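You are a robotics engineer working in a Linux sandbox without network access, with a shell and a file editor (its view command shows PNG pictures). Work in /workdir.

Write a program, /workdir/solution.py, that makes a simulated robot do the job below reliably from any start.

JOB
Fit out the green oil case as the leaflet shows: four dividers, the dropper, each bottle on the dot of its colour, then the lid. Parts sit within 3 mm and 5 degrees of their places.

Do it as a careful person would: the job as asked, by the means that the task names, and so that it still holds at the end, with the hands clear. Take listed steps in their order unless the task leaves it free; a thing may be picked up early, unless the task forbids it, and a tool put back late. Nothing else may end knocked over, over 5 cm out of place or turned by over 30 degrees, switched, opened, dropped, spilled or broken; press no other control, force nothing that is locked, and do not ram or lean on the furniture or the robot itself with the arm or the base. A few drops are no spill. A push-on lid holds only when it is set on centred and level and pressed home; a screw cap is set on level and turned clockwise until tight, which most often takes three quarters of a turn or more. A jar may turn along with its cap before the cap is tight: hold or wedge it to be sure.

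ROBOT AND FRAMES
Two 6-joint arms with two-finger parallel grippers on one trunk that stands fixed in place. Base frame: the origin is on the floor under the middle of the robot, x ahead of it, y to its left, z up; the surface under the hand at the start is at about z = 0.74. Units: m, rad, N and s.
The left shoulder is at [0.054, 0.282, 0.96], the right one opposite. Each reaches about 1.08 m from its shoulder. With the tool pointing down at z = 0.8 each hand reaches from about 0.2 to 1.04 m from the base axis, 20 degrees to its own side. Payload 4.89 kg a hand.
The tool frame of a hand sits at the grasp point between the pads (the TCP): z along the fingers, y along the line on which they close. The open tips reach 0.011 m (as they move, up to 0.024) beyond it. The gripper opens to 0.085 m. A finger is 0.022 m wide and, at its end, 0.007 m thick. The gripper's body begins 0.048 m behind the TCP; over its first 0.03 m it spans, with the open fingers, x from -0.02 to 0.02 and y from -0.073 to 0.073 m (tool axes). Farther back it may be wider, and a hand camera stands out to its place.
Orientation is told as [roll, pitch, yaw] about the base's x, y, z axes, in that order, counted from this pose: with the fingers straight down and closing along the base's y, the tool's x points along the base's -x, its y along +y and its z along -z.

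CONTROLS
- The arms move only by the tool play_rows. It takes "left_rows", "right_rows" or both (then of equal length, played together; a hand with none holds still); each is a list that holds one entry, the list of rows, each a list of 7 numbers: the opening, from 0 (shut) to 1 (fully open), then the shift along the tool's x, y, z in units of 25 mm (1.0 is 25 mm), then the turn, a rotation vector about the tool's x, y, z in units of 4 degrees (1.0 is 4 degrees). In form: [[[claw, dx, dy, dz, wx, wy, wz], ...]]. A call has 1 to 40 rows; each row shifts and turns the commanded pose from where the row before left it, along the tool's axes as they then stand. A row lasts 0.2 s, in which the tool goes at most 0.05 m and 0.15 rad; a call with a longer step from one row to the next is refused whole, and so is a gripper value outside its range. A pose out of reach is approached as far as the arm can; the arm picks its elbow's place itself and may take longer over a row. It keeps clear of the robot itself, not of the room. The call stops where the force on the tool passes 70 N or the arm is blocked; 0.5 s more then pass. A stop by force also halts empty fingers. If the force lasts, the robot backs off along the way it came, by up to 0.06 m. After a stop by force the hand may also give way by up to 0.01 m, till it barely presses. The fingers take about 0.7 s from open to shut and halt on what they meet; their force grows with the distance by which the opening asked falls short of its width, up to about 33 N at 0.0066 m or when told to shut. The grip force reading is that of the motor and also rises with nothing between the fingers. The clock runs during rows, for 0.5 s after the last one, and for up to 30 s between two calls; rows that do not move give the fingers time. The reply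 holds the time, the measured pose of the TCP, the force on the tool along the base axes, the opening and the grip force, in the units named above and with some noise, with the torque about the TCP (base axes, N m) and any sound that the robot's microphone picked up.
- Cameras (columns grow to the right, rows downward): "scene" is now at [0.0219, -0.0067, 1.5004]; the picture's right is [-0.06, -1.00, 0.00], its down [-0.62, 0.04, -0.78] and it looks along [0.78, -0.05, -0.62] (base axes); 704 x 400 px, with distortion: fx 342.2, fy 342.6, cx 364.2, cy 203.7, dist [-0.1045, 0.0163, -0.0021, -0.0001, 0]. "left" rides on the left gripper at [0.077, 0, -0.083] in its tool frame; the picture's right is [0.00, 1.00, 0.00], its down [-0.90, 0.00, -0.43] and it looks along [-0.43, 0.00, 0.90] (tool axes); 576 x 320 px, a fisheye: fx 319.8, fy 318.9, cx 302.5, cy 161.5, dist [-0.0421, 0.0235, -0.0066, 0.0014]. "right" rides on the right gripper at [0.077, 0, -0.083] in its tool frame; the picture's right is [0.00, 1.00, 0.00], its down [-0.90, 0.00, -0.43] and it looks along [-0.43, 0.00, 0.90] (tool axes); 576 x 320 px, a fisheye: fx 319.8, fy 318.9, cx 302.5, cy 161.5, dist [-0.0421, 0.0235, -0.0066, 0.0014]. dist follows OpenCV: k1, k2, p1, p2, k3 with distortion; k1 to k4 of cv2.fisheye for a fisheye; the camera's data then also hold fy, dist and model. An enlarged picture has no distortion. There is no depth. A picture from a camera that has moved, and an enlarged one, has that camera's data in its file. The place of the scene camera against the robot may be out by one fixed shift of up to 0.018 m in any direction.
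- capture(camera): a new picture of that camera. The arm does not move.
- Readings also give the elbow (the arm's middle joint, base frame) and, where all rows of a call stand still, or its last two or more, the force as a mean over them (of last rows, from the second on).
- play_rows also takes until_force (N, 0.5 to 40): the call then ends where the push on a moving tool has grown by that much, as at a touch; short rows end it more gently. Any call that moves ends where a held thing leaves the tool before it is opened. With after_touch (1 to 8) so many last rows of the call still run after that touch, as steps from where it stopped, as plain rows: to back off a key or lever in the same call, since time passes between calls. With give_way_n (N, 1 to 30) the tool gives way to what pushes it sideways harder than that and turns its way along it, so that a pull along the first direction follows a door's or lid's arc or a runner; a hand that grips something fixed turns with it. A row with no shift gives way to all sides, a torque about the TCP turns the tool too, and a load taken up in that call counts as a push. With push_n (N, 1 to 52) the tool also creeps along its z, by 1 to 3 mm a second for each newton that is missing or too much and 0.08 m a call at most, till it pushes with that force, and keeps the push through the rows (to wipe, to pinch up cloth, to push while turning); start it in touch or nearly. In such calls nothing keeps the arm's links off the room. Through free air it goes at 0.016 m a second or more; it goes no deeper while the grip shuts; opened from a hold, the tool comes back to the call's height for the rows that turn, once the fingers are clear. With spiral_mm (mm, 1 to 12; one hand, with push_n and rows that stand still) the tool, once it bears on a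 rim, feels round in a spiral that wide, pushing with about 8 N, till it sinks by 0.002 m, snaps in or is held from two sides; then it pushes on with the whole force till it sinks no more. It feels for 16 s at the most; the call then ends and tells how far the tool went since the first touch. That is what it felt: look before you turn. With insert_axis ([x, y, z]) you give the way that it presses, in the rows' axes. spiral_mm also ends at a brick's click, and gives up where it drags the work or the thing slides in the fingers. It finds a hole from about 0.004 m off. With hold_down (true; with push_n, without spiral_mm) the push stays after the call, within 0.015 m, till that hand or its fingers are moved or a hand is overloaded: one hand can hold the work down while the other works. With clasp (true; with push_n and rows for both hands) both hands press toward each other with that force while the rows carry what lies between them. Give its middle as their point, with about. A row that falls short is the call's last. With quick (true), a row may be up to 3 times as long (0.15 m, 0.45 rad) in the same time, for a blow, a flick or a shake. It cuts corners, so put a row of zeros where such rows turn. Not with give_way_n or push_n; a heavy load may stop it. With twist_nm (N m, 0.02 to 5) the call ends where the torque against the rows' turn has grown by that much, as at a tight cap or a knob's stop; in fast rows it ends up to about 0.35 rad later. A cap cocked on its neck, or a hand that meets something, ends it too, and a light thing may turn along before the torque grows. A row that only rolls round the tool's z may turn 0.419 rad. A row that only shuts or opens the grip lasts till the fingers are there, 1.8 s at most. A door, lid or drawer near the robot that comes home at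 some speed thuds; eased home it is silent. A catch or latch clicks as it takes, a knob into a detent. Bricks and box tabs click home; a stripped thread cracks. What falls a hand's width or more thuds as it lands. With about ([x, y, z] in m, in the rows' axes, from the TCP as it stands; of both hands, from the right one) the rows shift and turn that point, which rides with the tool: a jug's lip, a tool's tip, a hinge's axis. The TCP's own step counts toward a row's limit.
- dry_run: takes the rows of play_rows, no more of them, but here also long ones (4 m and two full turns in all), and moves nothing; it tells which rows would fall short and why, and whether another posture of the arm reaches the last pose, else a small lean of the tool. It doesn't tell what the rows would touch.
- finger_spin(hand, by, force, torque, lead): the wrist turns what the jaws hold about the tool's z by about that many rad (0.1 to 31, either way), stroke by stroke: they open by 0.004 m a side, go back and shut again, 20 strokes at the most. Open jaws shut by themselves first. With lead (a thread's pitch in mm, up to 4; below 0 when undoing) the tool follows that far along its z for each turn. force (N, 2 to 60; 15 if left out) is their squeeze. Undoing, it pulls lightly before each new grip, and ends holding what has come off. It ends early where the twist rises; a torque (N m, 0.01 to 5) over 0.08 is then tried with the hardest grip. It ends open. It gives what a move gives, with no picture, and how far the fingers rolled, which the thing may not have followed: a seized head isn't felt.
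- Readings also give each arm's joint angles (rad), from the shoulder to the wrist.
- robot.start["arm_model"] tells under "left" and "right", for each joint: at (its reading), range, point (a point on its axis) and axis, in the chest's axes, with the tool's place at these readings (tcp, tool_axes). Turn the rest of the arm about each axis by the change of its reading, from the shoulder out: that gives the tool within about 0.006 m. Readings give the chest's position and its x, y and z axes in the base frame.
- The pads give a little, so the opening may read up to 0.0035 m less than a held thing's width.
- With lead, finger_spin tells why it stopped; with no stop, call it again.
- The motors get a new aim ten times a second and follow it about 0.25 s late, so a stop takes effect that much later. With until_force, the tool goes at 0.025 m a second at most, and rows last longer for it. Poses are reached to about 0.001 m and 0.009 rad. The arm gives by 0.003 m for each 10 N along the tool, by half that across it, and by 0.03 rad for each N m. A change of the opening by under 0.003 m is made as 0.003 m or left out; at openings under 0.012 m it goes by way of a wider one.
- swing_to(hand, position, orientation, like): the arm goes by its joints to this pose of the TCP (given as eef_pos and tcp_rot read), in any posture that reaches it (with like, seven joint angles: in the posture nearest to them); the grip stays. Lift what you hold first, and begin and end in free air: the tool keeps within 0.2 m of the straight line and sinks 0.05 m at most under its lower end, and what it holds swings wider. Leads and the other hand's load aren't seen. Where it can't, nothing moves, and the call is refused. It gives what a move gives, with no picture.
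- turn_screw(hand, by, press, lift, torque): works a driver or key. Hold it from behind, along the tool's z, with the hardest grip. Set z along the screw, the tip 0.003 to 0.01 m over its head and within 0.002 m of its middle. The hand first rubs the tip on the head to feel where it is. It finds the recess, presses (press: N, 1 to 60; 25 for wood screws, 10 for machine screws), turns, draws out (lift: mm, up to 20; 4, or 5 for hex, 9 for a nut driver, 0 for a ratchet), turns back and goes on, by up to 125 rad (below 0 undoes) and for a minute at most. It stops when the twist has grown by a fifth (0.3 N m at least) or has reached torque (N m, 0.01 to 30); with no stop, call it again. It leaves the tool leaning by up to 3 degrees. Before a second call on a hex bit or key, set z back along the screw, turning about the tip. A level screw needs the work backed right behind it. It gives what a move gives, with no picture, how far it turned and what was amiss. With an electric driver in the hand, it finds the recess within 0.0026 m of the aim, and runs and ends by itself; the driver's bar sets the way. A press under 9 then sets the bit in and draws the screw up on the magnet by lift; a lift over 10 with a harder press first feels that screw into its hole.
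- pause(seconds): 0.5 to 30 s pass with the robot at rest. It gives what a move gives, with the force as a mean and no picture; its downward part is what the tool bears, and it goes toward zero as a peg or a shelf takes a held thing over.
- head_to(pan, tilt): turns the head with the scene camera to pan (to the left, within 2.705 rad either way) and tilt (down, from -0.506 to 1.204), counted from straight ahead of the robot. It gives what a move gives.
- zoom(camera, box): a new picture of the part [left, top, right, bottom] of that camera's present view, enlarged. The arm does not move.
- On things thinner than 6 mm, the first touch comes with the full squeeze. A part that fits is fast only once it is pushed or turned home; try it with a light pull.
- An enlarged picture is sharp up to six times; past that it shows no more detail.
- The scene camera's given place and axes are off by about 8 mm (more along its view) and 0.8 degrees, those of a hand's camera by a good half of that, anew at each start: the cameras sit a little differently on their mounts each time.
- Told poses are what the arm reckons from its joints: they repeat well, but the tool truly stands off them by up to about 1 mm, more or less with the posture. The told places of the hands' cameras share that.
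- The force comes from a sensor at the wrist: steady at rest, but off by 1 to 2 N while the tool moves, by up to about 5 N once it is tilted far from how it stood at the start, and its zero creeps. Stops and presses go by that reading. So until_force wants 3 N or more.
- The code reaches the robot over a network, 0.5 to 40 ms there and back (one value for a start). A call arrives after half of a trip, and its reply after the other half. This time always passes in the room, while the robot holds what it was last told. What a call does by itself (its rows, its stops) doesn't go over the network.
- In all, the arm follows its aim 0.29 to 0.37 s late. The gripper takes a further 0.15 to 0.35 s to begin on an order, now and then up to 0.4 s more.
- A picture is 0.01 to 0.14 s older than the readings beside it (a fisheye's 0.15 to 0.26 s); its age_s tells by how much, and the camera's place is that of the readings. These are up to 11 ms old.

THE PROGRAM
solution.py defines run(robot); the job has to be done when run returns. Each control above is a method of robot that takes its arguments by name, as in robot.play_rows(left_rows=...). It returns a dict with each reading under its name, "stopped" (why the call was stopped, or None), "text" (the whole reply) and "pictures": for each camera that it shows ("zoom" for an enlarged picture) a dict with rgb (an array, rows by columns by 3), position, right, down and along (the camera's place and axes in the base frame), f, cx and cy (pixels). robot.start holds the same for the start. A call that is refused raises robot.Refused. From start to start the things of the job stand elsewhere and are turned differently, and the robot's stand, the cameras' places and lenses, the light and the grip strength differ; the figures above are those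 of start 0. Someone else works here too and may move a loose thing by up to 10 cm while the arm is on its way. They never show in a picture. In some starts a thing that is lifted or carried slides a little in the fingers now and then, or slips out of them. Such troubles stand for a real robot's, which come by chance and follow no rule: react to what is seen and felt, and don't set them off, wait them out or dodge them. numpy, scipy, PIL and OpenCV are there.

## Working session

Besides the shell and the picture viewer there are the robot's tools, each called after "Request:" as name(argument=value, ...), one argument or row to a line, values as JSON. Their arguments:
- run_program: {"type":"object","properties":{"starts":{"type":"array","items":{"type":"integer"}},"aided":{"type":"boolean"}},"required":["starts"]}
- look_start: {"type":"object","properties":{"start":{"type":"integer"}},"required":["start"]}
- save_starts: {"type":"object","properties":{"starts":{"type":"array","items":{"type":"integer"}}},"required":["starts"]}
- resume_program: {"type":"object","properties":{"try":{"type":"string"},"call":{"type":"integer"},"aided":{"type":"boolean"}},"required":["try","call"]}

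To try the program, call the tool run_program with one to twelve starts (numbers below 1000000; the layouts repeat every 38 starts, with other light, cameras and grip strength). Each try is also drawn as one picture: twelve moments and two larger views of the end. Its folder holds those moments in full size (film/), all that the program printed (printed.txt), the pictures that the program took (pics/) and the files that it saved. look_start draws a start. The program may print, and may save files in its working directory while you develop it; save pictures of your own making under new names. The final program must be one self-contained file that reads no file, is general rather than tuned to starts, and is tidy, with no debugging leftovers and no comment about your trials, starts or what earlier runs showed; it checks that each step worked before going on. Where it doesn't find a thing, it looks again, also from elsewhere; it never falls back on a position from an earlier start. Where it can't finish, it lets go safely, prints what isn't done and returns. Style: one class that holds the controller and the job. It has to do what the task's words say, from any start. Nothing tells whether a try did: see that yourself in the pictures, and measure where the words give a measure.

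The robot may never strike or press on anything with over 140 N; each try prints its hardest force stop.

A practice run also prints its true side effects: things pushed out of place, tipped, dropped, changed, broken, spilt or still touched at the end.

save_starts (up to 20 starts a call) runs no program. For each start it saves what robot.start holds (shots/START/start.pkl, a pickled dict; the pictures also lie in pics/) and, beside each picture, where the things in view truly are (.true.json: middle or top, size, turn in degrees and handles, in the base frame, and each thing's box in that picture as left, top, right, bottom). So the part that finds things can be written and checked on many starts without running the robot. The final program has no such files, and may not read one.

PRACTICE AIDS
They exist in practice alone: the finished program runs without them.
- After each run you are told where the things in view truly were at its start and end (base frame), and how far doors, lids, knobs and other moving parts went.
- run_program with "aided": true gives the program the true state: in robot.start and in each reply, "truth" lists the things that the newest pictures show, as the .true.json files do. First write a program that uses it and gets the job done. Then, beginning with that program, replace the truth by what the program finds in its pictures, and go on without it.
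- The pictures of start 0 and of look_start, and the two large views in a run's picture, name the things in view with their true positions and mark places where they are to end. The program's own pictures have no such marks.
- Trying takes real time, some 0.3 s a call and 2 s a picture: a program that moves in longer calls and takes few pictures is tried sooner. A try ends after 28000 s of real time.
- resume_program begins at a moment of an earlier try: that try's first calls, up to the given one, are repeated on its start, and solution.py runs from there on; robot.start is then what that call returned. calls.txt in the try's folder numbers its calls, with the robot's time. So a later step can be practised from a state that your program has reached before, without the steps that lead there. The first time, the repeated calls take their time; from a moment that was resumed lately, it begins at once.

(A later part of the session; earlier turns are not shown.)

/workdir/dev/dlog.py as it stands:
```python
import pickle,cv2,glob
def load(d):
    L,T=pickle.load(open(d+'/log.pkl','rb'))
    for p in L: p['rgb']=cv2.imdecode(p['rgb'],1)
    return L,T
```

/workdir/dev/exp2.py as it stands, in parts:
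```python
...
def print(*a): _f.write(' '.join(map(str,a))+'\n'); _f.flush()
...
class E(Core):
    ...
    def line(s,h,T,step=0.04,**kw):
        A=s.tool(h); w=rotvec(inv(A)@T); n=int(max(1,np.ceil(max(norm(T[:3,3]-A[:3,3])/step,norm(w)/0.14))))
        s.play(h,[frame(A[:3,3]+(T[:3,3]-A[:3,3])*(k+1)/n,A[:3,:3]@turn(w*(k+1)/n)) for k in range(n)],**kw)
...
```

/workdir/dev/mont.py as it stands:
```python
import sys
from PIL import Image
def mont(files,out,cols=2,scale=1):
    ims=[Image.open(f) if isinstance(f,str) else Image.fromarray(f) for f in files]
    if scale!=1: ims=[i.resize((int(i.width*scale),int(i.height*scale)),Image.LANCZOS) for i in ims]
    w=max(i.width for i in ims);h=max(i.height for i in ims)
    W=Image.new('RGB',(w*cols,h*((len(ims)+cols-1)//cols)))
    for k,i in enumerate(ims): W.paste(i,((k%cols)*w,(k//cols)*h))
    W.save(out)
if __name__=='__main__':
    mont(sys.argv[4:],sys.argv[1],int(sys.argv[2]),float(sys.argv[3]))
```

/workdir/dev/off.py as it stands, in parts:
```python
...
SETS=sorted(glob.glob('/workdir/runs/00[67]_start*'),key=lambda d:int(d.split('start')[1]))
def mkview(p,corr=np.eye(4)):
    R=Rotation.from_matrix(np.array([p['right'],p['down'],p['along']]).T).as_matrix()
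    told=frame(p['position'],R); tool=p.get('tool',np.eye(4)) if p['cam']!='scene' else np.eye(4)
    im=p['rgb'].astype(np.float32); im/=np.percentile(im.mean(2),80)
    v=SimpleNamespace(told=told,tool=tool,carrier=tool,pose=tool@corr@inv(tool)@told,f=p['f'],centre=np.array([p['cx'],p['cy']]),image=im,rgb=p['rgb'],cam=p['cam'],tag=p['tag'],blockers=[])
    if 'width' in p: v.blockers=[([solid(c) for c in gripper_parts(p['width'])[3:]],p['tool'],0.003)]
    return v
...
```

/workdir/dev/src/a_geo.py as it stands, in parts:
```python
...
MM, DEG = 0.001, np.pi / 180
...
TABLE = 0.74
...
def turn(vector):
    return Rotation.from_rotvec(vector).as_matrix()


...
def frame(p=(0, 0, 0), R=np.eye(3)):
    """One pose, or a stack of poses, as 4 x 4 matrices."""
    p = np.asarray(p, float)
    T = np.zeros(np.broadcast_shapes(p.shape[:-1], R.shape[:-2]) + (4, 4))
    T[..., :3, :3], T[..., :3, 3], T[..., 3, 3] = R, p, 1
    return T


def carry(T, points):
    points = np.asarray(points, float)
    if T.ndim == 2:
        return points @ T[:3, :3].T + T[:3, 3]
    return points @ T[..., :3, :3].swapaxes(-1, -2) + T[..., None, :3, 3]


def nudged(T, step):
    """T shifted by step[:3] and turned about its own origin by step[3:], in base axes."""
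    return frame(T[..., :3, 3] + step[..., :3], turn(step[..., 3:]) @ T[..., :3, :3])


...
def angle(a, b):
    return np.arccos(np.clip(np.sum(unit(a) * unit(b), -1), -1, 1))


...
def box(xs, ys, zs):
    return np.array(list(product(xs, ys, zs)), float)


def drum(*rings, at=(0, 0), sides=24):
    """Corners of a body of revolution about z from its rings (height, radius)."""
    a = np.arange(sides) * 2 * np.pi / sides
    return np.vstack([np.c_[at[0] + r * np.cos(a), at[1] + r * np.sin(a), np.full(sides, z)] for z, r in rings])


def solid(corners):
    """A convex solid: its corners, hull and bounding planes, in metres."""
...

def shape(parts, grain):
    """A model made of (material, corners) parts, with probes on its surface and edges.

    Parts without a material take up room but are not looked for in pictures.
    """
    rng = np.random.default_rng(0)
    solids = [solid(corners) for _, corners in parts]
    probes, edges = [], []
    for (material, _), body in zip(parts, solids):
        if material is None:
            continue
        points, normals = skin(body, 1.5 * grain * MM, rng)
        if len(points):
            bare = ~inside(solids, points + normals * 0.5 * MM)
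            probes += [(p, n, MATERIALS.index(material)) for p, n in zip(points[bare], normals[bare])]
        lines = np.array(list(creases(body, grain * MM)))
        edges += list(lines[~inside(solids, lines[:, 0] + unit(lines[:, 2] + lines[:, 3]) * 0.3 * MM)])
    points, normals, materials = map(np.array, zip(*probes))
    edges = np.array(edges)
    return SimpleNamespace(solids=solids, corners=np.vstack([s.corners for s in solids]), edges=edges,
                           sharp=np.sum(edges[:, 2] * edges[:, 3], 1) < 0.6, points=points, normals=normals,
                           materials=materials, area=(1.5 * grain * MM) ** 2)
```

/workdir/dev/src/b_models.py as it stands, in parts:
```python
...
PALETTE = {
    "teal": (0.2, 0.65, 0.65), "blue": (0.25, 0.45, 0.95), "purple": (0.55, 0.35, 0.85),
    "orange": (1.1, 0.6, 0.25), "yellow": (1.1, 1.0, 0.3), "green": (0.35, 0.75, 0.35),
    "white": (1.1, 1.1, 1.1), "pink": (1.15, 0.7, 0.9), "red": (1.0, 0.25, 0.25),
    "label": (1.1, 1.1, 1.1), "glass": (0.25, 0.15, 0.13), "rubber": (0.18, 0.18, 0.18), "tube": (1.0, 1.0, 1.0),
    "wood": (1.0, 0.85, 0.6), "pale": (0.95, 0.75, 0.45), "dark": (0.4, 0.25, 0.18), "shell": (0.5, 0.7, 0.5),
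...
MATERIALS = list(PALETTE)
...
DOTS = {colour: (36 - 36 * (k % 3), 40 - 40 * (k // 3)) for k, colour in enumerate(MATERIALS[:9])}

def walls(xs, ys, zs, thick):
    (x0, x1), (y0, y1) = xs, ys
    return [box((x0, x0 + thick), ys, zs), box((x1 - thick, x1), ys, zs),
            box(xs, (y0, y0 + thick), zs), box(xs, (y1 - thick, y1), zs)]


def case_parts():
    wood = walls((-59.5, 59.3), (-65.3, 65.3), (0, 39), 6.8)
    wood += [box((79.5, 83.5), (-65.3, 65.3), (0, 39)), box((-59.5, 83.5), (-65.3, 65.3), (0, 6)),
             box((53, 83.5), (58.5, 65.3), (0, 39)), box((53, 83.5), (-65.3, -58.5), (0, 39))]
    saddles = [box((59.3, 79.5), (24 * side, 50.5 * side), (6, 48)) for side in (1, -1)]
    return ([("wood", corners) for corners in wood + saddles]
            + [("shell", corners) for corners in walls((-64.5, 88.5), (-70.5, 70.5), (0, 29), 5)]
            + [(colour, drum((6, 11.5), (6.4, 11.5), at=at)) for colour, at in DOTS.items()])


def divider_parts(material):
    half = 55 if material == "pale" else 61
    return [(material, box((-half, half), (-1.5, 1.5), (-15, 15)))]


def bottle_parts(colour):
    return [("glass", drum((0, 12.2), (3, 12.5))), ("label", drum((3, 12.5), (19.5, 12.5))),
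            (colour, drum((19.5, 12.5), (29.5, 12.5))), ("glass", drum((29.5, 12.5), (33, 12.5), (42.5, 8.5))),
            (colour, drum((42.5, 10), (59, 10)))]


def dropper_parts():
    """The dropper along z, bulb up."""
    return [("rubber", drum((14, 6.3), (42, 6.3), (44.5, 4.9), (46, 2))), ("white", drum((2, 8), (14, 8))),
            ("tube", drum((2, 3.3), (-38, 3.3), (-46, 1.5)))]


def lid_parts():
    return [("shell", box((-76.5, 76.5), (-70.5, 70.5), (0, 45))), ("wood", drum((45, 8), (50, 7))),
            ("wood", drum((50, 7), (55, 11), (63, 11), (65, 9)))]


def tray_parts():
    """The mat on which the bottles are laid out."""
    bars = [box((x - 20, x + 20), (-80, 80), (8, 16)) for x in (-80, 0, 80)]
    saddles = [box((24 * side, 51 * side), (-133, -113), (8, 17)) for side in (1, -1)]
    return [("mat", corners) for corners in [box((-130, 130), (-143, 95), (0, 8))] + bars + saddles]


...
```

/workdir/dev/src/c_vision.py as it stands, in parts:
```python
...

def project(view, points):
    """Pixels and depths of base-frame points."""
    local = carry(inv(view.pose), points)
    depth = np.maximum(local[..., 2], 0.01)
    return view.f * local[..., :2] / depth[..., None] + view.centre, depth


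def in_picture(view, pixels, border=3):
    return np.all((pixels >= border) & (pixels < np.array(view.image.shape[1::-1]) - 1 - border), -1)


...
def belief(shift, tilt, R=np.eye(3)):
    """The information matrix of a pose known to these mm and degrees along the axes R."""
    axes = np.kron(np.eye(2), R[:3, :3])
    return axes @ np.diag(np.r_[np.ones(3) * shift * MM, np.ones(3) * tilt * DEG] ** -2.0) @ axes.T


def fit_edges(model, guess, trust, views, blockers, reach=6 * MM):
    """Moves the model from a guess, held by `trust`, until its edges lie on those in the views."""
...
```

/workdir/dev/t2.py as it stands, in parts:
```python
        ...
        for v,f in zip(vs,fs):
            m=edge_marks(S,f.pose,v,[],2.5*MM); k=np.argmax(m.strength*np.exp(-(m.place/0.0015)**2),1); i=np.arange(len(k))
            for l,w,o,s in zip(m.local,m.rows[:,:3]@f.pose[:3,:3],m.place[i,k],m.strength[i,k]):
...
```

```bash
cd /workdir/dev && python - <<'EOF'
s=open('src/b_models.py').read()
a=s.index('def walls('); b=s.index('def divider_parts')
s=s[:a]+'''def case_parts():
    wood = [box((-59.5, 83.5), (-65.5, 65.5), (0, 6))]
    wood += [box(xs, (-64, 64), (0, 39)) for xs in ((-59.5, -52.6), (52.5, 59.4), (79.5, 83.5))]
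    shell = [box(xs, (-70.5, 70.5), (0, 29)) for xs in ((-64.5, -59.5), (83.5, 88.5))]
    for side in (1, -1):
        for xs, inner in (((-59.5, 59.4), 58.5), ((59.4, 83.5), 61.5)):
            wood.append(np.vstack([box(xs, (inner * side, 65.5 * side), (0, 37.5)),
                                   box(xs, (inner * side, 63.7 * side), (39,))]))
        wood.append(box((59.6, 79.3), (24 * side, 51.5 * side), (6, 47.4)))
        shell.append(box((-64.5, 88.5), (65.5 * side, 70.5 * side), (0, 29)))
    return ([("wood", corners) for corners in wood] + [("shell", corners) for corners in shell]
            + [(colour, drum((6, 11.5), (6.4, 11.5), at=at)) for colour, at in DOTS.items()])


'''+s[b:]
s=s.replace('''    return [("glass", drum((0, 12.2), (3, 12.5))), ("label", drum((3, 12.5), (19.5, 12.5))),
            (colour, drum((19.5, 12.5), (29.5, 12.5))), ("glass", drum((29.5, 12.5), (33, 12.5), (42.5, 8.5))),
            (colour, drum((42.5, 10), (59, 10)))]''','''    return [("glass", drum((-29.5, 12.2), (-26.5, 12.5))), ("label", drum((-26.5, 12.5), (-10, 12.5))),
            (colour, drum((-10, 12.5), (0, 12.5))), ("glass", drum((0, 12.5), (3.5, 12.5), (13, 8.5))),
            (colour, drum((13, 10), (29.5, 10)))]''')
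open('src/b_models.py','w').write(s)
s=open('src/c_vision.py').read()
s=s.replace('''def project(view, points):''','''BINS = (36, 36, 22)
CELLS = int(np.prod(BINS))


def colour_bins(rgb):
    """Sorts colours, given relative to the table's, into cells of hue, saturation and brightness."""
    r, g, b = np.moveaxis(rgb, -1, 0)
    level = np.maximum(r + g + b, 0) / 3 + 0.06
    axes = (np.arcsinh((r - g) / level / 0.25) / 0.16 + 18, np.arcsinh(((r + g) / 2 - b) / level / 0.25) / 0.16 + 18,
            np.log(level) / 0.15 + 17)
    return np.ravel_multi_index([a.astype(int) for a in axes], BINS, mode="clip")


def colour_density(bins):
    counts = np.bincount(bins.ravel(), minlength=CELLS).reshape(BINS) / bins.size
    return gaussian_filter(counts, 0.7).ravel()


def material_densities():
    """How each material may look under other shade, colour cast, gloss and grain."""
    rng, count, out = np.random.default_rng(0), 60000, []
    for colour in PALETTE.values():
        colour = np.array(colour)
        rgb = colour.mean() + (colour - colour.mean()) * rng.lognormal(0, 0.14, (count, 1))
        rgb = np.maximum(rgb, 0) * rng.lognormal(0, 0.25, (count, 1)) * rng.lognormal(0, 0.03, (count, 3))
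        rgb = np.sqrt(rgb ** 2 + 0.006 * rng.lognormal(0, 1.6, (count, 1))) + rng.normal(0, 0.008, (count, 3))
        out.append(colour_density(colour_bins(rgb)))
    return np.array(out, np.float32)


def table_colour(rgb, cast):
    """The colour of the bare table in a picture: its commonest bright, nearly neutral one."""
    pixels = cv2.resize(rgb, (96, 96), interpolation=cv2.INTER_AREA).reshape(-1, 3) + 1.0
    level = pixels.mean(1)
    bright = np.percentile(level, 85)
    tint = pixels / level[:, None]
    for width in (0.05, 0.035, 0.03):
        weight = np.exp(-0.5 * (norm(tint - cast, axis=1) / width) ** 2) * (level > 0.7 * bright)
        cast = (weight @ tint + 100 * cast) / (weight.sum() + 100)
    return cast * (weight @ level + 100 * bright) / (weight.sum() + 100)


def read_colours(view, densities):
    """Gives the view, for each material and colour cell, the log odds for it against the rest."""
    view.bins = colour_bins(cv2.GaussianBlur(view.image, (0, 0), 0.8)).astype(np.int32)
    rest = 0.6 * colour_density(view.bins) + 0.4 * densities.mean(0) + 1e-7
    odds = np.minimum(np.log(0.15 + 0.85 * densities / rest), 2.5)
    view.odds = np.c_[odds, np.minimum(odds, -0.5), np.zeros(len(odds))].astype(np.float32)
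    for solids, pose, _ in view.blockers:
        for body in solids:
            view.bins[silhouette(view, carry(pose, body.corners), 3 * MM)] = 2 * CELLS


def silhouette(view, corners, margin):
    """The pixels that a convex body covers, with a margin."""
    mask = np.zeros(view.image.shape[:2], np.uint8)
    depth = carry(inv(view.pose), corners)[:, 2]
    if depth.max() > 0.02:
        hull = cv2.convexHull(np.clip(project(view, corners)[0], -4000, 4000).round().astype(np.int32))
        cv2.fillConvexPoly(mask, hull, 1)
        cv2.polylines(mask, [hull], True, 1, min(99, int(1 + 2 * margin * view.f / depth.max())))
    return mask > 0


def unexplained(view, things):
    """The view's colour cells, with the pixels set aside that these things account for."""
    bins = view.bins.copy()
    for thing in things:
        if in_picture(view, project(view, carry(thing.pose, thing.model.corners))[0], -20).any():
            for (material, _), body in zip(thing.model.parts, thing.model.solids):
                if material is not None:
                    spot = silhouette(view, carry(thing.pose, body.corners), 1.5 * MM) & (bins < CELLS)
                    bins[spot] += CELLS * (view.odds[MATERIALS.index(material), bins[spot]] > 0).astype(np.int32)
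    return bins


def colour_score(model, poses, views, cells, count=200):
    """For each pose, how well the colours on the model's visible skin agree with the views."""
    some = model.order[:count]
    points, normals = model.points[some].T.astype(np.float32), model.normals[some].T.astype(np.float32)
    score = np.zeros(len(poses))
    for view, bins in zip(views, cells):
        near = np.flatnonzero(in_picture(view, project(view, poses[:, :3, 3])[0], -view.f / 3))
        local = (inv(view.pose) @ poses[near]).astype(np.float32)
        p = local[:, :3, :3] @ points + local[:, :3, 3:]
        facing = np.maximum(-np.sum(local[:, :3, :3] @ normals * p, 1) / norm(p, axis=1), 0)
        u, v = ((p[:, k] * view.f / np.maximum(p[:, 2], 0.01) + view.centre[k] + 0.5).astype(np.int32) for k in (0, 1))
        height, width = bins.shape
        facing *= (u > 0) & (u < width) & (v > 0) & (v < height)
        score[near] += np.mean(facing * view.odds[model.materials[some], bins[v % height, u % width]], 1)
    return score


def seeds(model, tilts, views, cells, rng, count):
    """Resting poses that put some point of the model on a pixel of that point's colour."""
    out = []
    materials = np.unique(model.materials)
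    for material in materials:
        weights = [np.maximum(view.odds[material][bins[::3, ::3]] - 0.3, 0).ravel() ** 2 / view.f ** 2
                   for view, bins in zip(views, cells)]
        total = sum(w.sum() for w in weights) + 1e-12
        for view, bins, weight in zip(views, cells, weights):
            n = int(count / len(materials) * weight.sum() / total)
            if n == 0:
                continue
            v, u = np.unravel_index(np.searchsorted(np.cumsum(weight, dtype=float), rng.random(n) * weight.sum(dtype=float)),
                                    bins[::3, ::3].shape)
            ways = np.c_[(np.c_[u, v] * 3 - view.centre) / view.f, np.ones(n)] @ view.pose[:3, :3].T
            R = turn(Z * rng.uniform(-np.pi, np.pi, (n, 1))) @ turn(X * rng.choice(tilts, (n, 1)) * DEG)
            anchor = np.einsum("nij,nj->ni", R, rng.choice(model.points[model.materials == material], n))
            height = TABLE + rng.choice((0, 8, 8, 16), n) * MM - (R[:, 2] @ model.corners.T).min(1) + anchor[:, 2]
            out.append(frame(view.pose[:3, 3] + ways * ((height - view.pose[2, 3]) / ways[:, 2])[:, None] - anchor, R))
    return np.concatenate(out) if out else np.zeros((0, 4, 4))


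def climb(model, poses, freedom, views, cells, rng, keep=24):
    """Lets the likeliest poses wander toward better colour scores; returns distinct ones, best first."""
    size = np.ptp(model.corners, axis=0).max()
    marks = np.vstack([np.eye(3) * size / 2, np.zeros(3)])[2 * model.round:]
    score = colour_score(model, poses, views, cells, 100)
    for scale in (1, 0.7, 0.5, 0.3, 0.2, 0.1, 0):
        order = np.argsort(-score)[:400]
        places, chosen = carry(poses[order], marks), []
        while len(order) and len(chosen) < keep:
            chosen.append(order[0])
            far = norm(places - places[0], axis=2).max(1) > 0.15 * size
            order, places = order[far], places[far]
        poses, score = poses[chosen], score[chosen]
        if scale:
            steps = rng.normal(0, 1, (len(poses), 30, 6)) * rng.random((len(poses), 30, 1)) * freedom * scale
            steps[:, 0] = 0
            poses = nudged(np.repeat(poses, 30, 0), steps.reshape(-1, 6))
            score, keep = colour_score(model, poses, views, cells), max(8, keep - 4)
    return poses, score


def project(view, points):''',1)
open('src/c_vision.py','w').write(s)
s=open('src/a_geo.py').read()
s=s.replace('def shape(parts, grain):','def shape(parts, grain, is_round=False):').replace('materials=materials, area=(1.5 * grain * MM) ** 2)','materials=materials, parts=parts, round=is_round, order=rng.permutation(len(points)))')
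open('src/a_geo.py','w').write(s)
s=open('off.py').read()
s=s.replace("im=p['rgb'].astype(np.float32); im/=np.percentile(im.mean(2),80)","w=table_colour(p['rgb'],CAST.get(p['cam'],np.ones(3))); im=(p['rgb']/w).astype(np.float32)")
s=s.replace("    return v\ndef truepose","    v.white=w\n    if DENS is not None: read_colours(v,DENS)\n    return v\ndef truepose")
s=s.replace("def mkview(","CAST={}; DENS=material_densities()\ndef mkview(")
s+='''
COL=dict(lavender='purple',eucalyptus='blue',tea='teal',peppermint='green',lemon='yellow',mandarin='orange',clove='red',geranium='pink',frankincense='white')
GROUND=([solid(box((0,2000),(-1000,1000),(-50,0)))],frame(Z*TABLE),0.7*MM)
def views_of(d,tags=None):
    L,T=load(d); cal=pickle.load(open('/workdir/dev/cal.pkl','rb'))[d]; CAST.clear()
    for c in ('left','right','scene'):
        for p in [p for p in L if p['cam']==c and p['tag'] in ('overz','scene')][:1]*3:
            w=table_colour(p['rgb'],CAST.get(c,np.ones(3))); CAST[c]=w/w.mean()
    return [mkview(p,cal[p['cam']][0]) for p in L if p['tag'] not in ('scene','over') and (tags is None or p['tag'] in tags)],T
'''
open('off.py','w').write(s)
s=open('t2.py').read()
s=s.replace('[v],[],','[v],[GROUND],').replace("v,[],2.5","v,[GROUND],2.5")
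open('t2.py','w').write(s)
EOF
python t2.py | head -24 | cut -c1-150; cat > t3.py <<'EOF'
from off import *
ims=[]
for d in SETS:
    vs,T=views_of(d,('overz',))
    print(d[-8:],{k:np.round(c,2) for k,c in CAST.items()})
    for v in (vs[1],vs[-1]): ims.append(np.clip(v.image*190,0,255).astype(np.uint8))
mont(ims,'/workdir/view/a.png',6,0.55)
EOF
python t3.py
```

```text
6_start4 left 3 cam [-5.1 -2.1 -0.9] [-0.21  0.02 -0.63] case [ 0.19 -0.44  1.08] [-0.36  0.04  0.34] dev [0.17 0.21 0.52]
6_start4 right 4 cam [ 1.9 -0.3 -0.2] [-0.01 -0.27  0.38] case [ 0.15 -0.05  0.12] [ 0.08 -0.16 -0.14] dev [0.03 0.13 0.11]
7_start5 left 4 cam [ 0.8 -1.4  1.2] [-0.06  0.48  0.28] case [ 0.71 -1.01 -0.05] [-0.12 -0.14  0.13] dev [0.08 0.18 0.17]
7_start5 right 3 cam [ 4.3 -1.  -5.5] [ 0.51 -0.46 -0.19] case [ 1.21 -0.24 -0.22] [ 0.03 -0.36  0.83] dev [0.25 0.2  0.34]
7_start6 left 3 cam [ 1.8  0.6 -0.2] [ 0.11 -0.43 -0.01] case [ 0.49 -0.48 -0.  ] [ 0.08 -0.08  0.13] dev [0.12 0.11 0.28]
7_start6 right 4 cam [-3.4  0.5  1.2] [-0.07  0.2  -0.11] case [ 0.46  0.43 -0.17] [-0.03 -0.32  0.32] dev [0.19 0.14 0.13]
_start10 left 3 cam [-3.   2.1 -2. ] [ 0.02 -0.34 -0.03] case [ 0.18 -0.76 -0.06] [-0.28  0.22 -0.02] dev [0.09 0.19 0.41]
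_start10 right 4 cam [-0.7  0.9  4.9] [ 0.06 -0.44  0.28] case [ 0.38 -0.24  0.36] [-0.1  -0.12  0.08] dev [0.15 0.17 0.3 ]
_start11 left 4 cam [-4.1 -4.5  4.1] [ 0.15 -0.3  -0.26] case [ 0.55 -0.99 -0.03] [-0.06  0.04  0.26] dev [0.2  0.21 0.33]
_start11 right 3 cam [-7.7 -0.3  6. ] [ 0.04 -0.54 -0.24] case [ 0.47 -0.82  0.34] [-0.21 -0.17  0.55] dev [2.16 2.27 3.13]
_start12 left 3 cam [-2.4  1.3  4.7] [ 0.48 -0.19 -0.01] case [-1.45  0.58  0.19] [ 0.13 -0.13  0.29] dev [0.15 0.17 0.25]
_start12 right 4 cam [-4.8  1.   3.7] [ 0.36 -0.16  0.64] case [-1.12  0.85  0.14] [ 0.17 -0.01 -0.03] dev [0.15 0.14 0.35]
_start16 left 4 cam [2.6 2.  1.2] [ 0.14 -0.12  0.27] case [ 0.41 -0.64  0.  ] [-0.03 -0.03  0.21] dev [0.09 0.1  0.07]
_start16 right 4 cam [-1.2  2.3 -2.9] [-0.37  0.03  0.18] case [-0.18 -0.54 -0.1 ] [-0.22  0.05  0.08] dev [0.36 0.23 0.48]
_start20 left 4 cam [ 0.7  3.4 -0.3] [-0.15 -0.96 -0.1 ] case [ 0.12 -1.51  0.03] [ 0.06 -0.18 -0.28] dev [0.17 0.26 0.22]
_start20 right 4 cam [2.6 2.4 9. ] [-0.39  0.13  0.43] case [-0.15 -0.57  0.56] [ 0.07 -0.15 -0.57] dev [0.22 0.15 0.46]
_start24 left 4 cam [  3.2   4.2 -10.6] [0.04 0.05 0.21] case [-0.53  0.76 -0.33] [ 0.07 -0.15 -0.5 ] dev [0.25 0.17 0.23]
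_start24 right 3 cam [-0.3  0.4 -0.6] [ 0.29 -0.24 -0.35] case [ 0.69 -0.08 -0.03] [-0.05 -0.19  0.15] dev [0.07 0.11 0.2 ]
_start27 left 4 cam [ 0.5  0.5 -3.9] [ 0.15  0.08 -0.32] case [ 1.14 -0.84 -0.27] [ 0.07  0.1  -0.82] dev [0.23 0.19 0.33]
_start27 right 3 cam [-1.7  2.6 -9.4] [-0.12 -0.14 -0.28] case [ 0.36 -0.09 -0.26] [ 0.1   0.08 -0.72] dev [0.24 0.14 0.23]
_start30 left 3 cam [ 2.7 -1.3 -2.5] [0.43 0.18 0.51] case [ 0.96 -0.67 -0.05] [-0.09 -0.08  0.  ] dev [0.14 0.07 0.25]
_start30 right 4 cam [-3.2 -0.2  5.7] [-0.1   0.14 -0.37] case [-0.37 -0.31  0.07] [-0.06  0.02  0.26] dev [0.23 0.09 0.48]
_start37 left 4 cam [ 1.4 -2.2 -7.5] [-0.13  0.11  0.19] case [-0.16 -0.21 -0.04] [ 0.16 -0.03 -0.72] dev [0.16 0.12 0.22]
_start37 right 4 cam [-0.6 -2.5  0.4] [ 0.28 -0.13  0.04] case [-1.2   0.95 -0.34] [ 0.09 -0.06 -0.3 ] dev [0.07 0.18 0.19]
6_start4 {'left': array([1.  , 1.02, 0.99]), 'right': array([0.98, 1.02, 1.  ]), 'scene': array([1.01, 1.01, 0.98])}
7_start5 {'left': array([1.01, 1.02, 0.97]), 'right': array([0.99, 1.01, 1.  ]), 'scene': array([1.02, 1.02, 0.96])}
7_start6 {'left': array([0.99, 1.01, 0.99]), 'right': array([0.98, 1.01, 1.01]), 'scene': array([1.02, 1.01, 0.97])}
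_start10 {'left': array([0.97, 1.02, 1.01]), 'right': array([0.98, 1.02, 1.  ]), 'scene': array([0.98, 1.02, 1.  ])}
_start11 {'left': array([1.03, 1.02, 0.96]), 'right': array([0.99, 1.01, 1.  ]), 'scene': array([1.05, 1.01, 0.94])}
_start12 {'left': array([0.96, 1.02, 1.02]), 'right': array([1.  , 1.01, 0.99]), 'scene': array([0.99, 1.02, 1.  ])}
_start16 {'left': array([1.01, 1.01, 0.97]), 'right': array([0.97, 1.02, 1.01]), 'scene': array([1.03, 1.01, 0.96])}
_start20 {'left': array([0.96, 1.  , 1.04]), 'right': array([0.97, 1.  , 1.03]), 'scene': array([0.96, 1.01, 1.03])}
_start24 {'left': array([1.  , 1.02, 0.98]), 'right': array([0.98, 1.03, 0.99]), 'scene': array([0.99, 1.02, 0.99])}
_start27 {'left': array([1.03, 1.01, 0.96]), 'right': array([1.02, 1.01, 0.97]), 'scene': array([1.05, 1.  , 0.95])}
_start30 {'left': array([1.03, 1.02, 0.95]), 'right': array([1.  , 1.02, 0.98]), 'scene': array([1.05, 1.02, 0.93])}
_start37 {'left': array([1.01, 1.02, 0.98]), 'right': array([1.  , 1.03, 0.97]), 'scene': array([0.99, 1.02, 0.99])}
```

View /workdir/view/a.png

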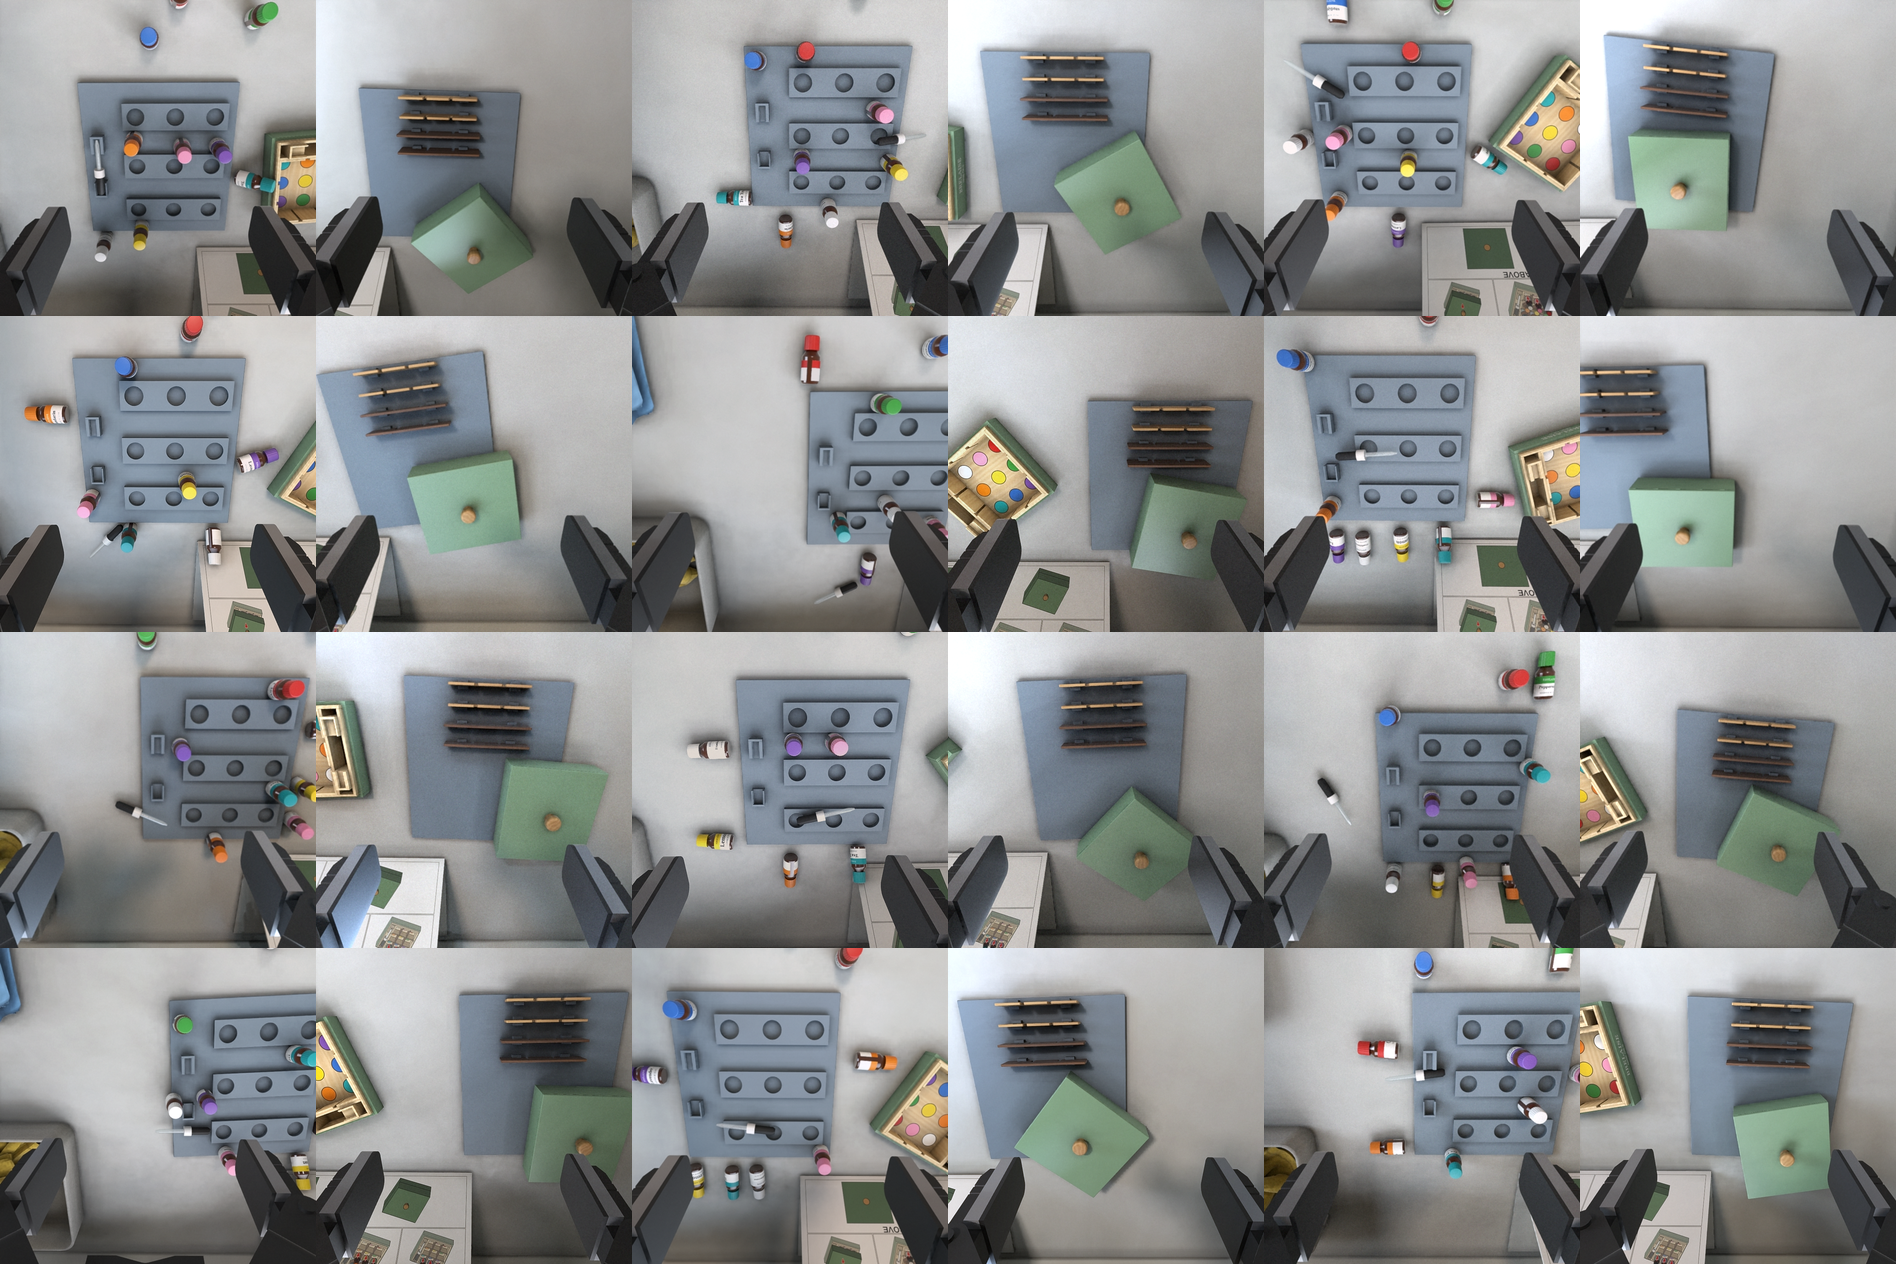

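```bash
cd /workdir/dev && cat > t4.py <<'EOF'
from off import *
rng=np.random.default_rng(1)
def TH(name,parts,grain,tilts,free,rnd=False,trust=None): return SimpleNamespace(name=name,model=shape(parts,grain,rnd),tilts=tilts,freedom=np.array(free)*np.r_[[MM]*3,[DEG]*3],pose=None,trust=trust or belief(8,8))
def make():
    th=[TH('oil case',case_parts(),3,[0],(20,20,0,0,0,12)),TH('tray',tray_parts(),5,[0],(40,40,0,0,0,15)),TH('oil case lid',lid_parts(),3,[0],(25,25,4,3,3,20))]
    th+=[TH(c+' divider',divider_parts(c),2,[0],(10,10,4,2,2,10)) for c in ('pale','pale','dark','dark')]
    order=[k for k in COL if k!='frankincense']+['frankincense']
    th+=[TH(k,bottle_parts(COL[k]),2,[0,0,0,90,90,90,90,50],(7,7,5,15,15,25),True) for k in order]
    th+=[TH('glass dropper',dropper_parts(),1.5,[90,90,82,95],(7,7,4,5,5,20),True)]
    return th
def detect(t,vs,known,K=3):
    cells=[unexplained(v,known) for v in vs]
    P=seeds(t.model,t.tilts,vs,cells,rng,3000)
    if not len(P): return None
    P,sc=climb(t.model,P,t.freedom,vs,cells,rng)
    bl=[GROUND]+[(k.model.solids,k.pose,MM) for k in known]
    out=[]
    for p,s in zip(P[:K],sc[:K]):
        if s<0.6*sc[0]: break
        r=fit_edges(t.model,p,t.trust,vs,bl,3*np.sqrt(t.model.__dict__.get('g',4))*MM)
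        r.colour=colour_score(t.model,r.pose[None],vs,cells,600)[0]; r.first=s; r.p0=p; out.append(r)
    return max(out,key=lambda r:r.colour*r.support) if out else None
if __name__=='__main__':
  RES={}
  for d in SETS:
    vs,T=views_of(d,('overz',)); th=make(); known=[]; t0=time.time(); line=[]
    for t in th:
        r=detect(t,vs,known)
        if r is None: line.append(t.name[:4]+' NONE'); continue
        t.pose=r.pose; known.append(t); t.r=r
        c=carry(r.pose,[0.012,0,0.024] if t.name=='oil case' else [0,0,0.0325] if 'lid' in t.name else [0,0,0])
        tr=[x for x in T.values() if x['name'].startswith(t.name)]
        if 'tray' in t.name: line.append('tray %.2f %.2f'%(r.colour,r.support)); continue
        if t.name=='oil case': tr=[T['oil case']]
        x=min(tr,key=lambda x:norm(c-x['centre'])); e=norm(c-x['centre'])*1000; tilt=angle(r.pose[:3,2],Z)/DEG
        t.err=e
        line.append('%s %.1f%s (%.1f %.2f)'%(t.name[:4],e,'' if 'drop' in t.name or abs(tilt-x['tilt'])<3 else ' T%d/%d'%(tilt,x['tilt']),r.colour,r.support))
    print(d[-8:],'%.0fs'%(time.time()-t0),'; '.join(line),flush=True)
    RES[d]=[(t.name,t.pose,getattr(t,'err',0)) for t in known]
  pickle.dump(RES,open('res.pkl','wb'))
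EOF
timeout 560 python t4.py
```

```text
6_start4 11s oil  0.8 (0.5 0.63); tray 0.26 0.36; oil  24.0 (-0.1 0.13); pale 10.3 T3/0 (0.2 0.60); pale 14.0 T11/0 (0.1 0.68); dark 11.5 (0.2 0.65); dark 6.9 (0.2 0.66); lave 1.3 (0.6 0.61); euca 9.3 (0.2 0.74); tea 1.4 T46/50 (1.1 0.68); pepp 0.6 (0.3 0.58); lemo 0.8 (0.4 0.67); mand 1.0 (0.6 0.67); clov 4.8 (0.1 0.80); gera 1.0 (0.7 0.64); fran 7.3 T93/0 (0.0 0.22); glas 703.5 (0.1 0.22)
7_start5 14s oil  1.9 (0.3 0.56); tray 0.41 0.42; oil  2.5 (0.1 0.73); pale 961.0 T5/0 (0.2 0.41); pale 916.1 T15/0 (0.1 0.40); dark 22.4 T11/0 (0.2 0.66); dark 4.7 T7/0 (0.1 0.67); lave 1.2 (0.5 0.50); euca 9.7 (0.2 0.62); tea 2.8 T95/90 (1.0 0.50); pepp 5.1 (0.1 0.70); lemo 6.3 (0.2 0.57); mand 1.5 (0.9 0.53); clov 2.1 (0.3 0.66); gera 2.2 (0.7 0.52); fran 2.0 T3/0 (0.3 0.47); glas 3.3 (0.8 0.53)
7_start6 14s oil  0.4 (0.6 0.60); tray 0.25 0.64; oil  720.2 (0.0 0.00); pale 11.8 T3/0 (0.1 0.68); pale 18.7 (0.0 0.69); dark 11.4 T10/0 (0.2 0.70); dark 20.1 T7/0 (0.1 0.68); lave 2.8 (1.0 0.68); euca 6.3 (0.5 0.75); tea 2.0 T93/90 (1.2 0.64); pepp 3.9 (0.0 0.74); lemo 2.4 (0.7 0.68); mand 1.1 (0.6 0.76); clov 8.2 (0.3 0.71); gera 1.5 (0.4 0.71); fran 2.0 (0.2 0.60); glas 6.2 (0.5 0.67)
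_start10 13s oil  0.7 (0.4 0.70); tray 0.59 0.19; oil  710.9 T8/4 (-0.0 0.51); pale 2.6 (0.1 0.74); pale 2.0 (0.1 0.84); dark 2.9 (0.3 0.77); dark 2.2 T4/0 (0.3 0.72); lave 0.3 T86/90 (1.1 0.61); euca 2.8 T3/0 (0.2 0.67); tea 1.0 (0.6 0.70); pepp 1.0 (0.1 0.74); lemo 0.6 (0.7 0.71); mand 0.8 T93/90 (0.5 0.77); clov 1.3 T5/0 (0.3 0.65); gera 0.8 (0.6 0.68); fran 3.9 T38/46 (0.3 0.60); glas 1.8 (0.6 0.69)
_start11 11s oil  1.5 (0.4 0.60); tray 0.12 0.17; oil  514.9 T5/0 (0.0 0.18); pale 988.5 T15/0 (0.2 0.34); pale 17.3 (0.1 0.79); dark 2.8 (0.1 0.85); dark 3.8 (0.1 0.82); lave 1.1 (0.7 0.62); euca 3.5 T8/0 (0.1 0.52); tea 1.2 (0.4 0.50); pepp 2.4 (0.5 0.52); lemo 1.8 T95/90 (0.5 0.69); mand 2.6 T96/90 (0.3 0.75); clov 3.4 T86/90 (0.5 0.60); gera 0.9 (0.7 0.56); fran 531.6 T80/0 (0.0 0.10); glas 1.1 (0.8 0.77)
_start12 10s oil  2.3 (0.5 0.56); tray 0.31 0.62; oil  714.4 T7/4 (-0.0 0.63); pale 4.6 (0.1 0.54); pale 32.0 T4/0 (0.1 0.57); dark 7.3 T10/0 (0.3 0.49); dark 4.9 T5/0 (0.3 0.53); lave 8.2 T96/90 (0.5 0.63); euca 3.1 (0.4 0.73); tea 0.9 (0.8 0.60); pepp 3.1 T6/0 (0.1 0.85); lemo 2.6 (0.8 0.64); mand 2.3 T3/0 (0.4 0.64); clov 4.4 (0.2 0.84); gera 1.4 (1.2 0.54); fran 2.1 T94/90 (0.4 0.57); glas 659.9 (0.2 0.22)
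_start16 9s oil  0.7 (0.5 0.67); tray 0.00 0.10; oil  21.3 T10/4 (-0.0 0.18); pale 982.3 T7/0 (0.2 0.42); pale 965.0 T3/0 (0.1 0.29); dark 1.5 (0.1 0.92); dark 23.2 T6/0 (0.1 0.76); lave 1.0 (0.4 0.62); euca 6.4 (0.2 0.71); tea 1.1 (0.8 0.60); pepp 3.1 (0.1 0.58); lemo 1.2 (0.5 0.56); mand 0.9 (0.6 0.58); clov 0.8 (0.9 0.59); gera 1.4 (1.0 0.58); fran 1.0 T85/90 (0.5 0.59); glas 61.9 (0.8 0.29)
_start20 10s oil  2.6 (0.3 0.62); tray 0.44 0.49; oil  10.6 T8/4 (0.0 0.35); pale 951.2 T7/0 (0.2 0.40); pale 6.1 T3/0 (0.1 0.90); dark 11.4 T6/0 (0.1 0.80); dark 6.6 T7/0 (0.1 0.90); lave 1.0 (0.3 0.68); euca 713.0 T77/0 (0.0 0.68); tea 0.9 T66/59 (1.2 0.55); pepp 1.5 (0.2 0.72); lemo 2.4 T93/90 (0.8 0.66); mand 1.8 T93/90 (0.8 0.64); clov 2.0 (0.1 0.79); gera 2.8 (0.2 0.59); fran 688.0 (0.0 0.63); glas 282.8 (0.4 0.28)
_start24 9s oil  0.5 (0.5 0.57); tray 0.09 0.30; oil  2.0 (0.1 0.67); pale 3.2 (0.1 0.84); pale 1041.0 T8/0 (0.1 0.46); dark 2.7 (0.1 0.77); dark 1.6 (0.1 0.82); lave 1.0 (0.7 0.62); euca 1.2 (0.2 0.66); tea 1.5 (0.7 0.61); pepp 1.9 (1.0 0.50); lemo 2.3 (0.6 0.57); mand 2.3 (0.6 0.49); clov 3.3 (0.7 0.53); gera 1.1 (0.8 0.57); fran 1.1 T5/0 (0.3 0.54); glas 1.7 (0.7 0.65)
_start27 8s oil  1.4 (0.4 0.72); tray 0.40 0.36; oil  3.8 (0.0 0.69); pale 1018.9 T7/0 (0.2 0.35); pale 1103.1 T4/0 (0.1 0.17); dark 7.8 (0.1 0.83); dark 10.9 T5/0 (0.1 0.59); lave 1.0 (0.7 0.61); euca 2.3 (0.7 0.67); tea 1.5 (0.6 0.62); pepp 586.9 T98/0 (0.1 0.76); lemo 6.6 T50/55 (0.6 0.67); mand 3.9 T80/90 (0.8 0.63); clov 1.9 (0.3 0.64); gera 0.6 (0.6 0.62); fran 1.2 (0.2 0.63); glas 0.6 (0.9 0.67)
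_start30 10s oil  0.5 (0.7 0.66); tray 0.42 0.47; oil  19.9 T5/0 (-0.0 0.28); pale 25.2 (0.1 0.71); pale 17.2 T6/0 (0.1 0.62); dark 4.5 (0.2 0.62); dark 17.1 T6/0 (0.2 0.65); lave 3.6 T93/90 (0.5 0.68); euca 1.1 (0.4 0.72); tea 1.2 T93/90 (0.8 0.62); pepp 4.4 T3/0 (0.1 0.89); lemo 2.3 T94/90 (0.4 0.73); mand 0.9 T85/90 (0.9 0.61); clov 3.9 (0.3 0.69); gera 0.7 (1.0 0.68); fran 1.8 (0.5 0.68); glas 636.3 (-0.1 0.13)
_start37 9s oil  3.5 (0.3 0.47); tray 0.65 0.64; oil  490.4 T5/0 (-0.0 0.18); pale 1008.5 (0.1 0.20); pale 15.3 (0.0 0.93); dark 3.0 (0.1 0.82); dark 8.1 (0.1 0.73); lave 1.1 (0.7 0.66); euca 2.1 (0.1 0.77); tea 1.4 (0.8 0.78); pepp 1.9 (0.7 0.65); lemo 4.4 T41/45 (0.5 0.68); mand 2.1 T94/90 (1.2 0.64); clov 1.9 T95/90 (0.7 0.70); gera 0.7 (0.5 0.70); fran 1.2 (0.2 0.62); glas 1.4 (0.7 0.71)
```

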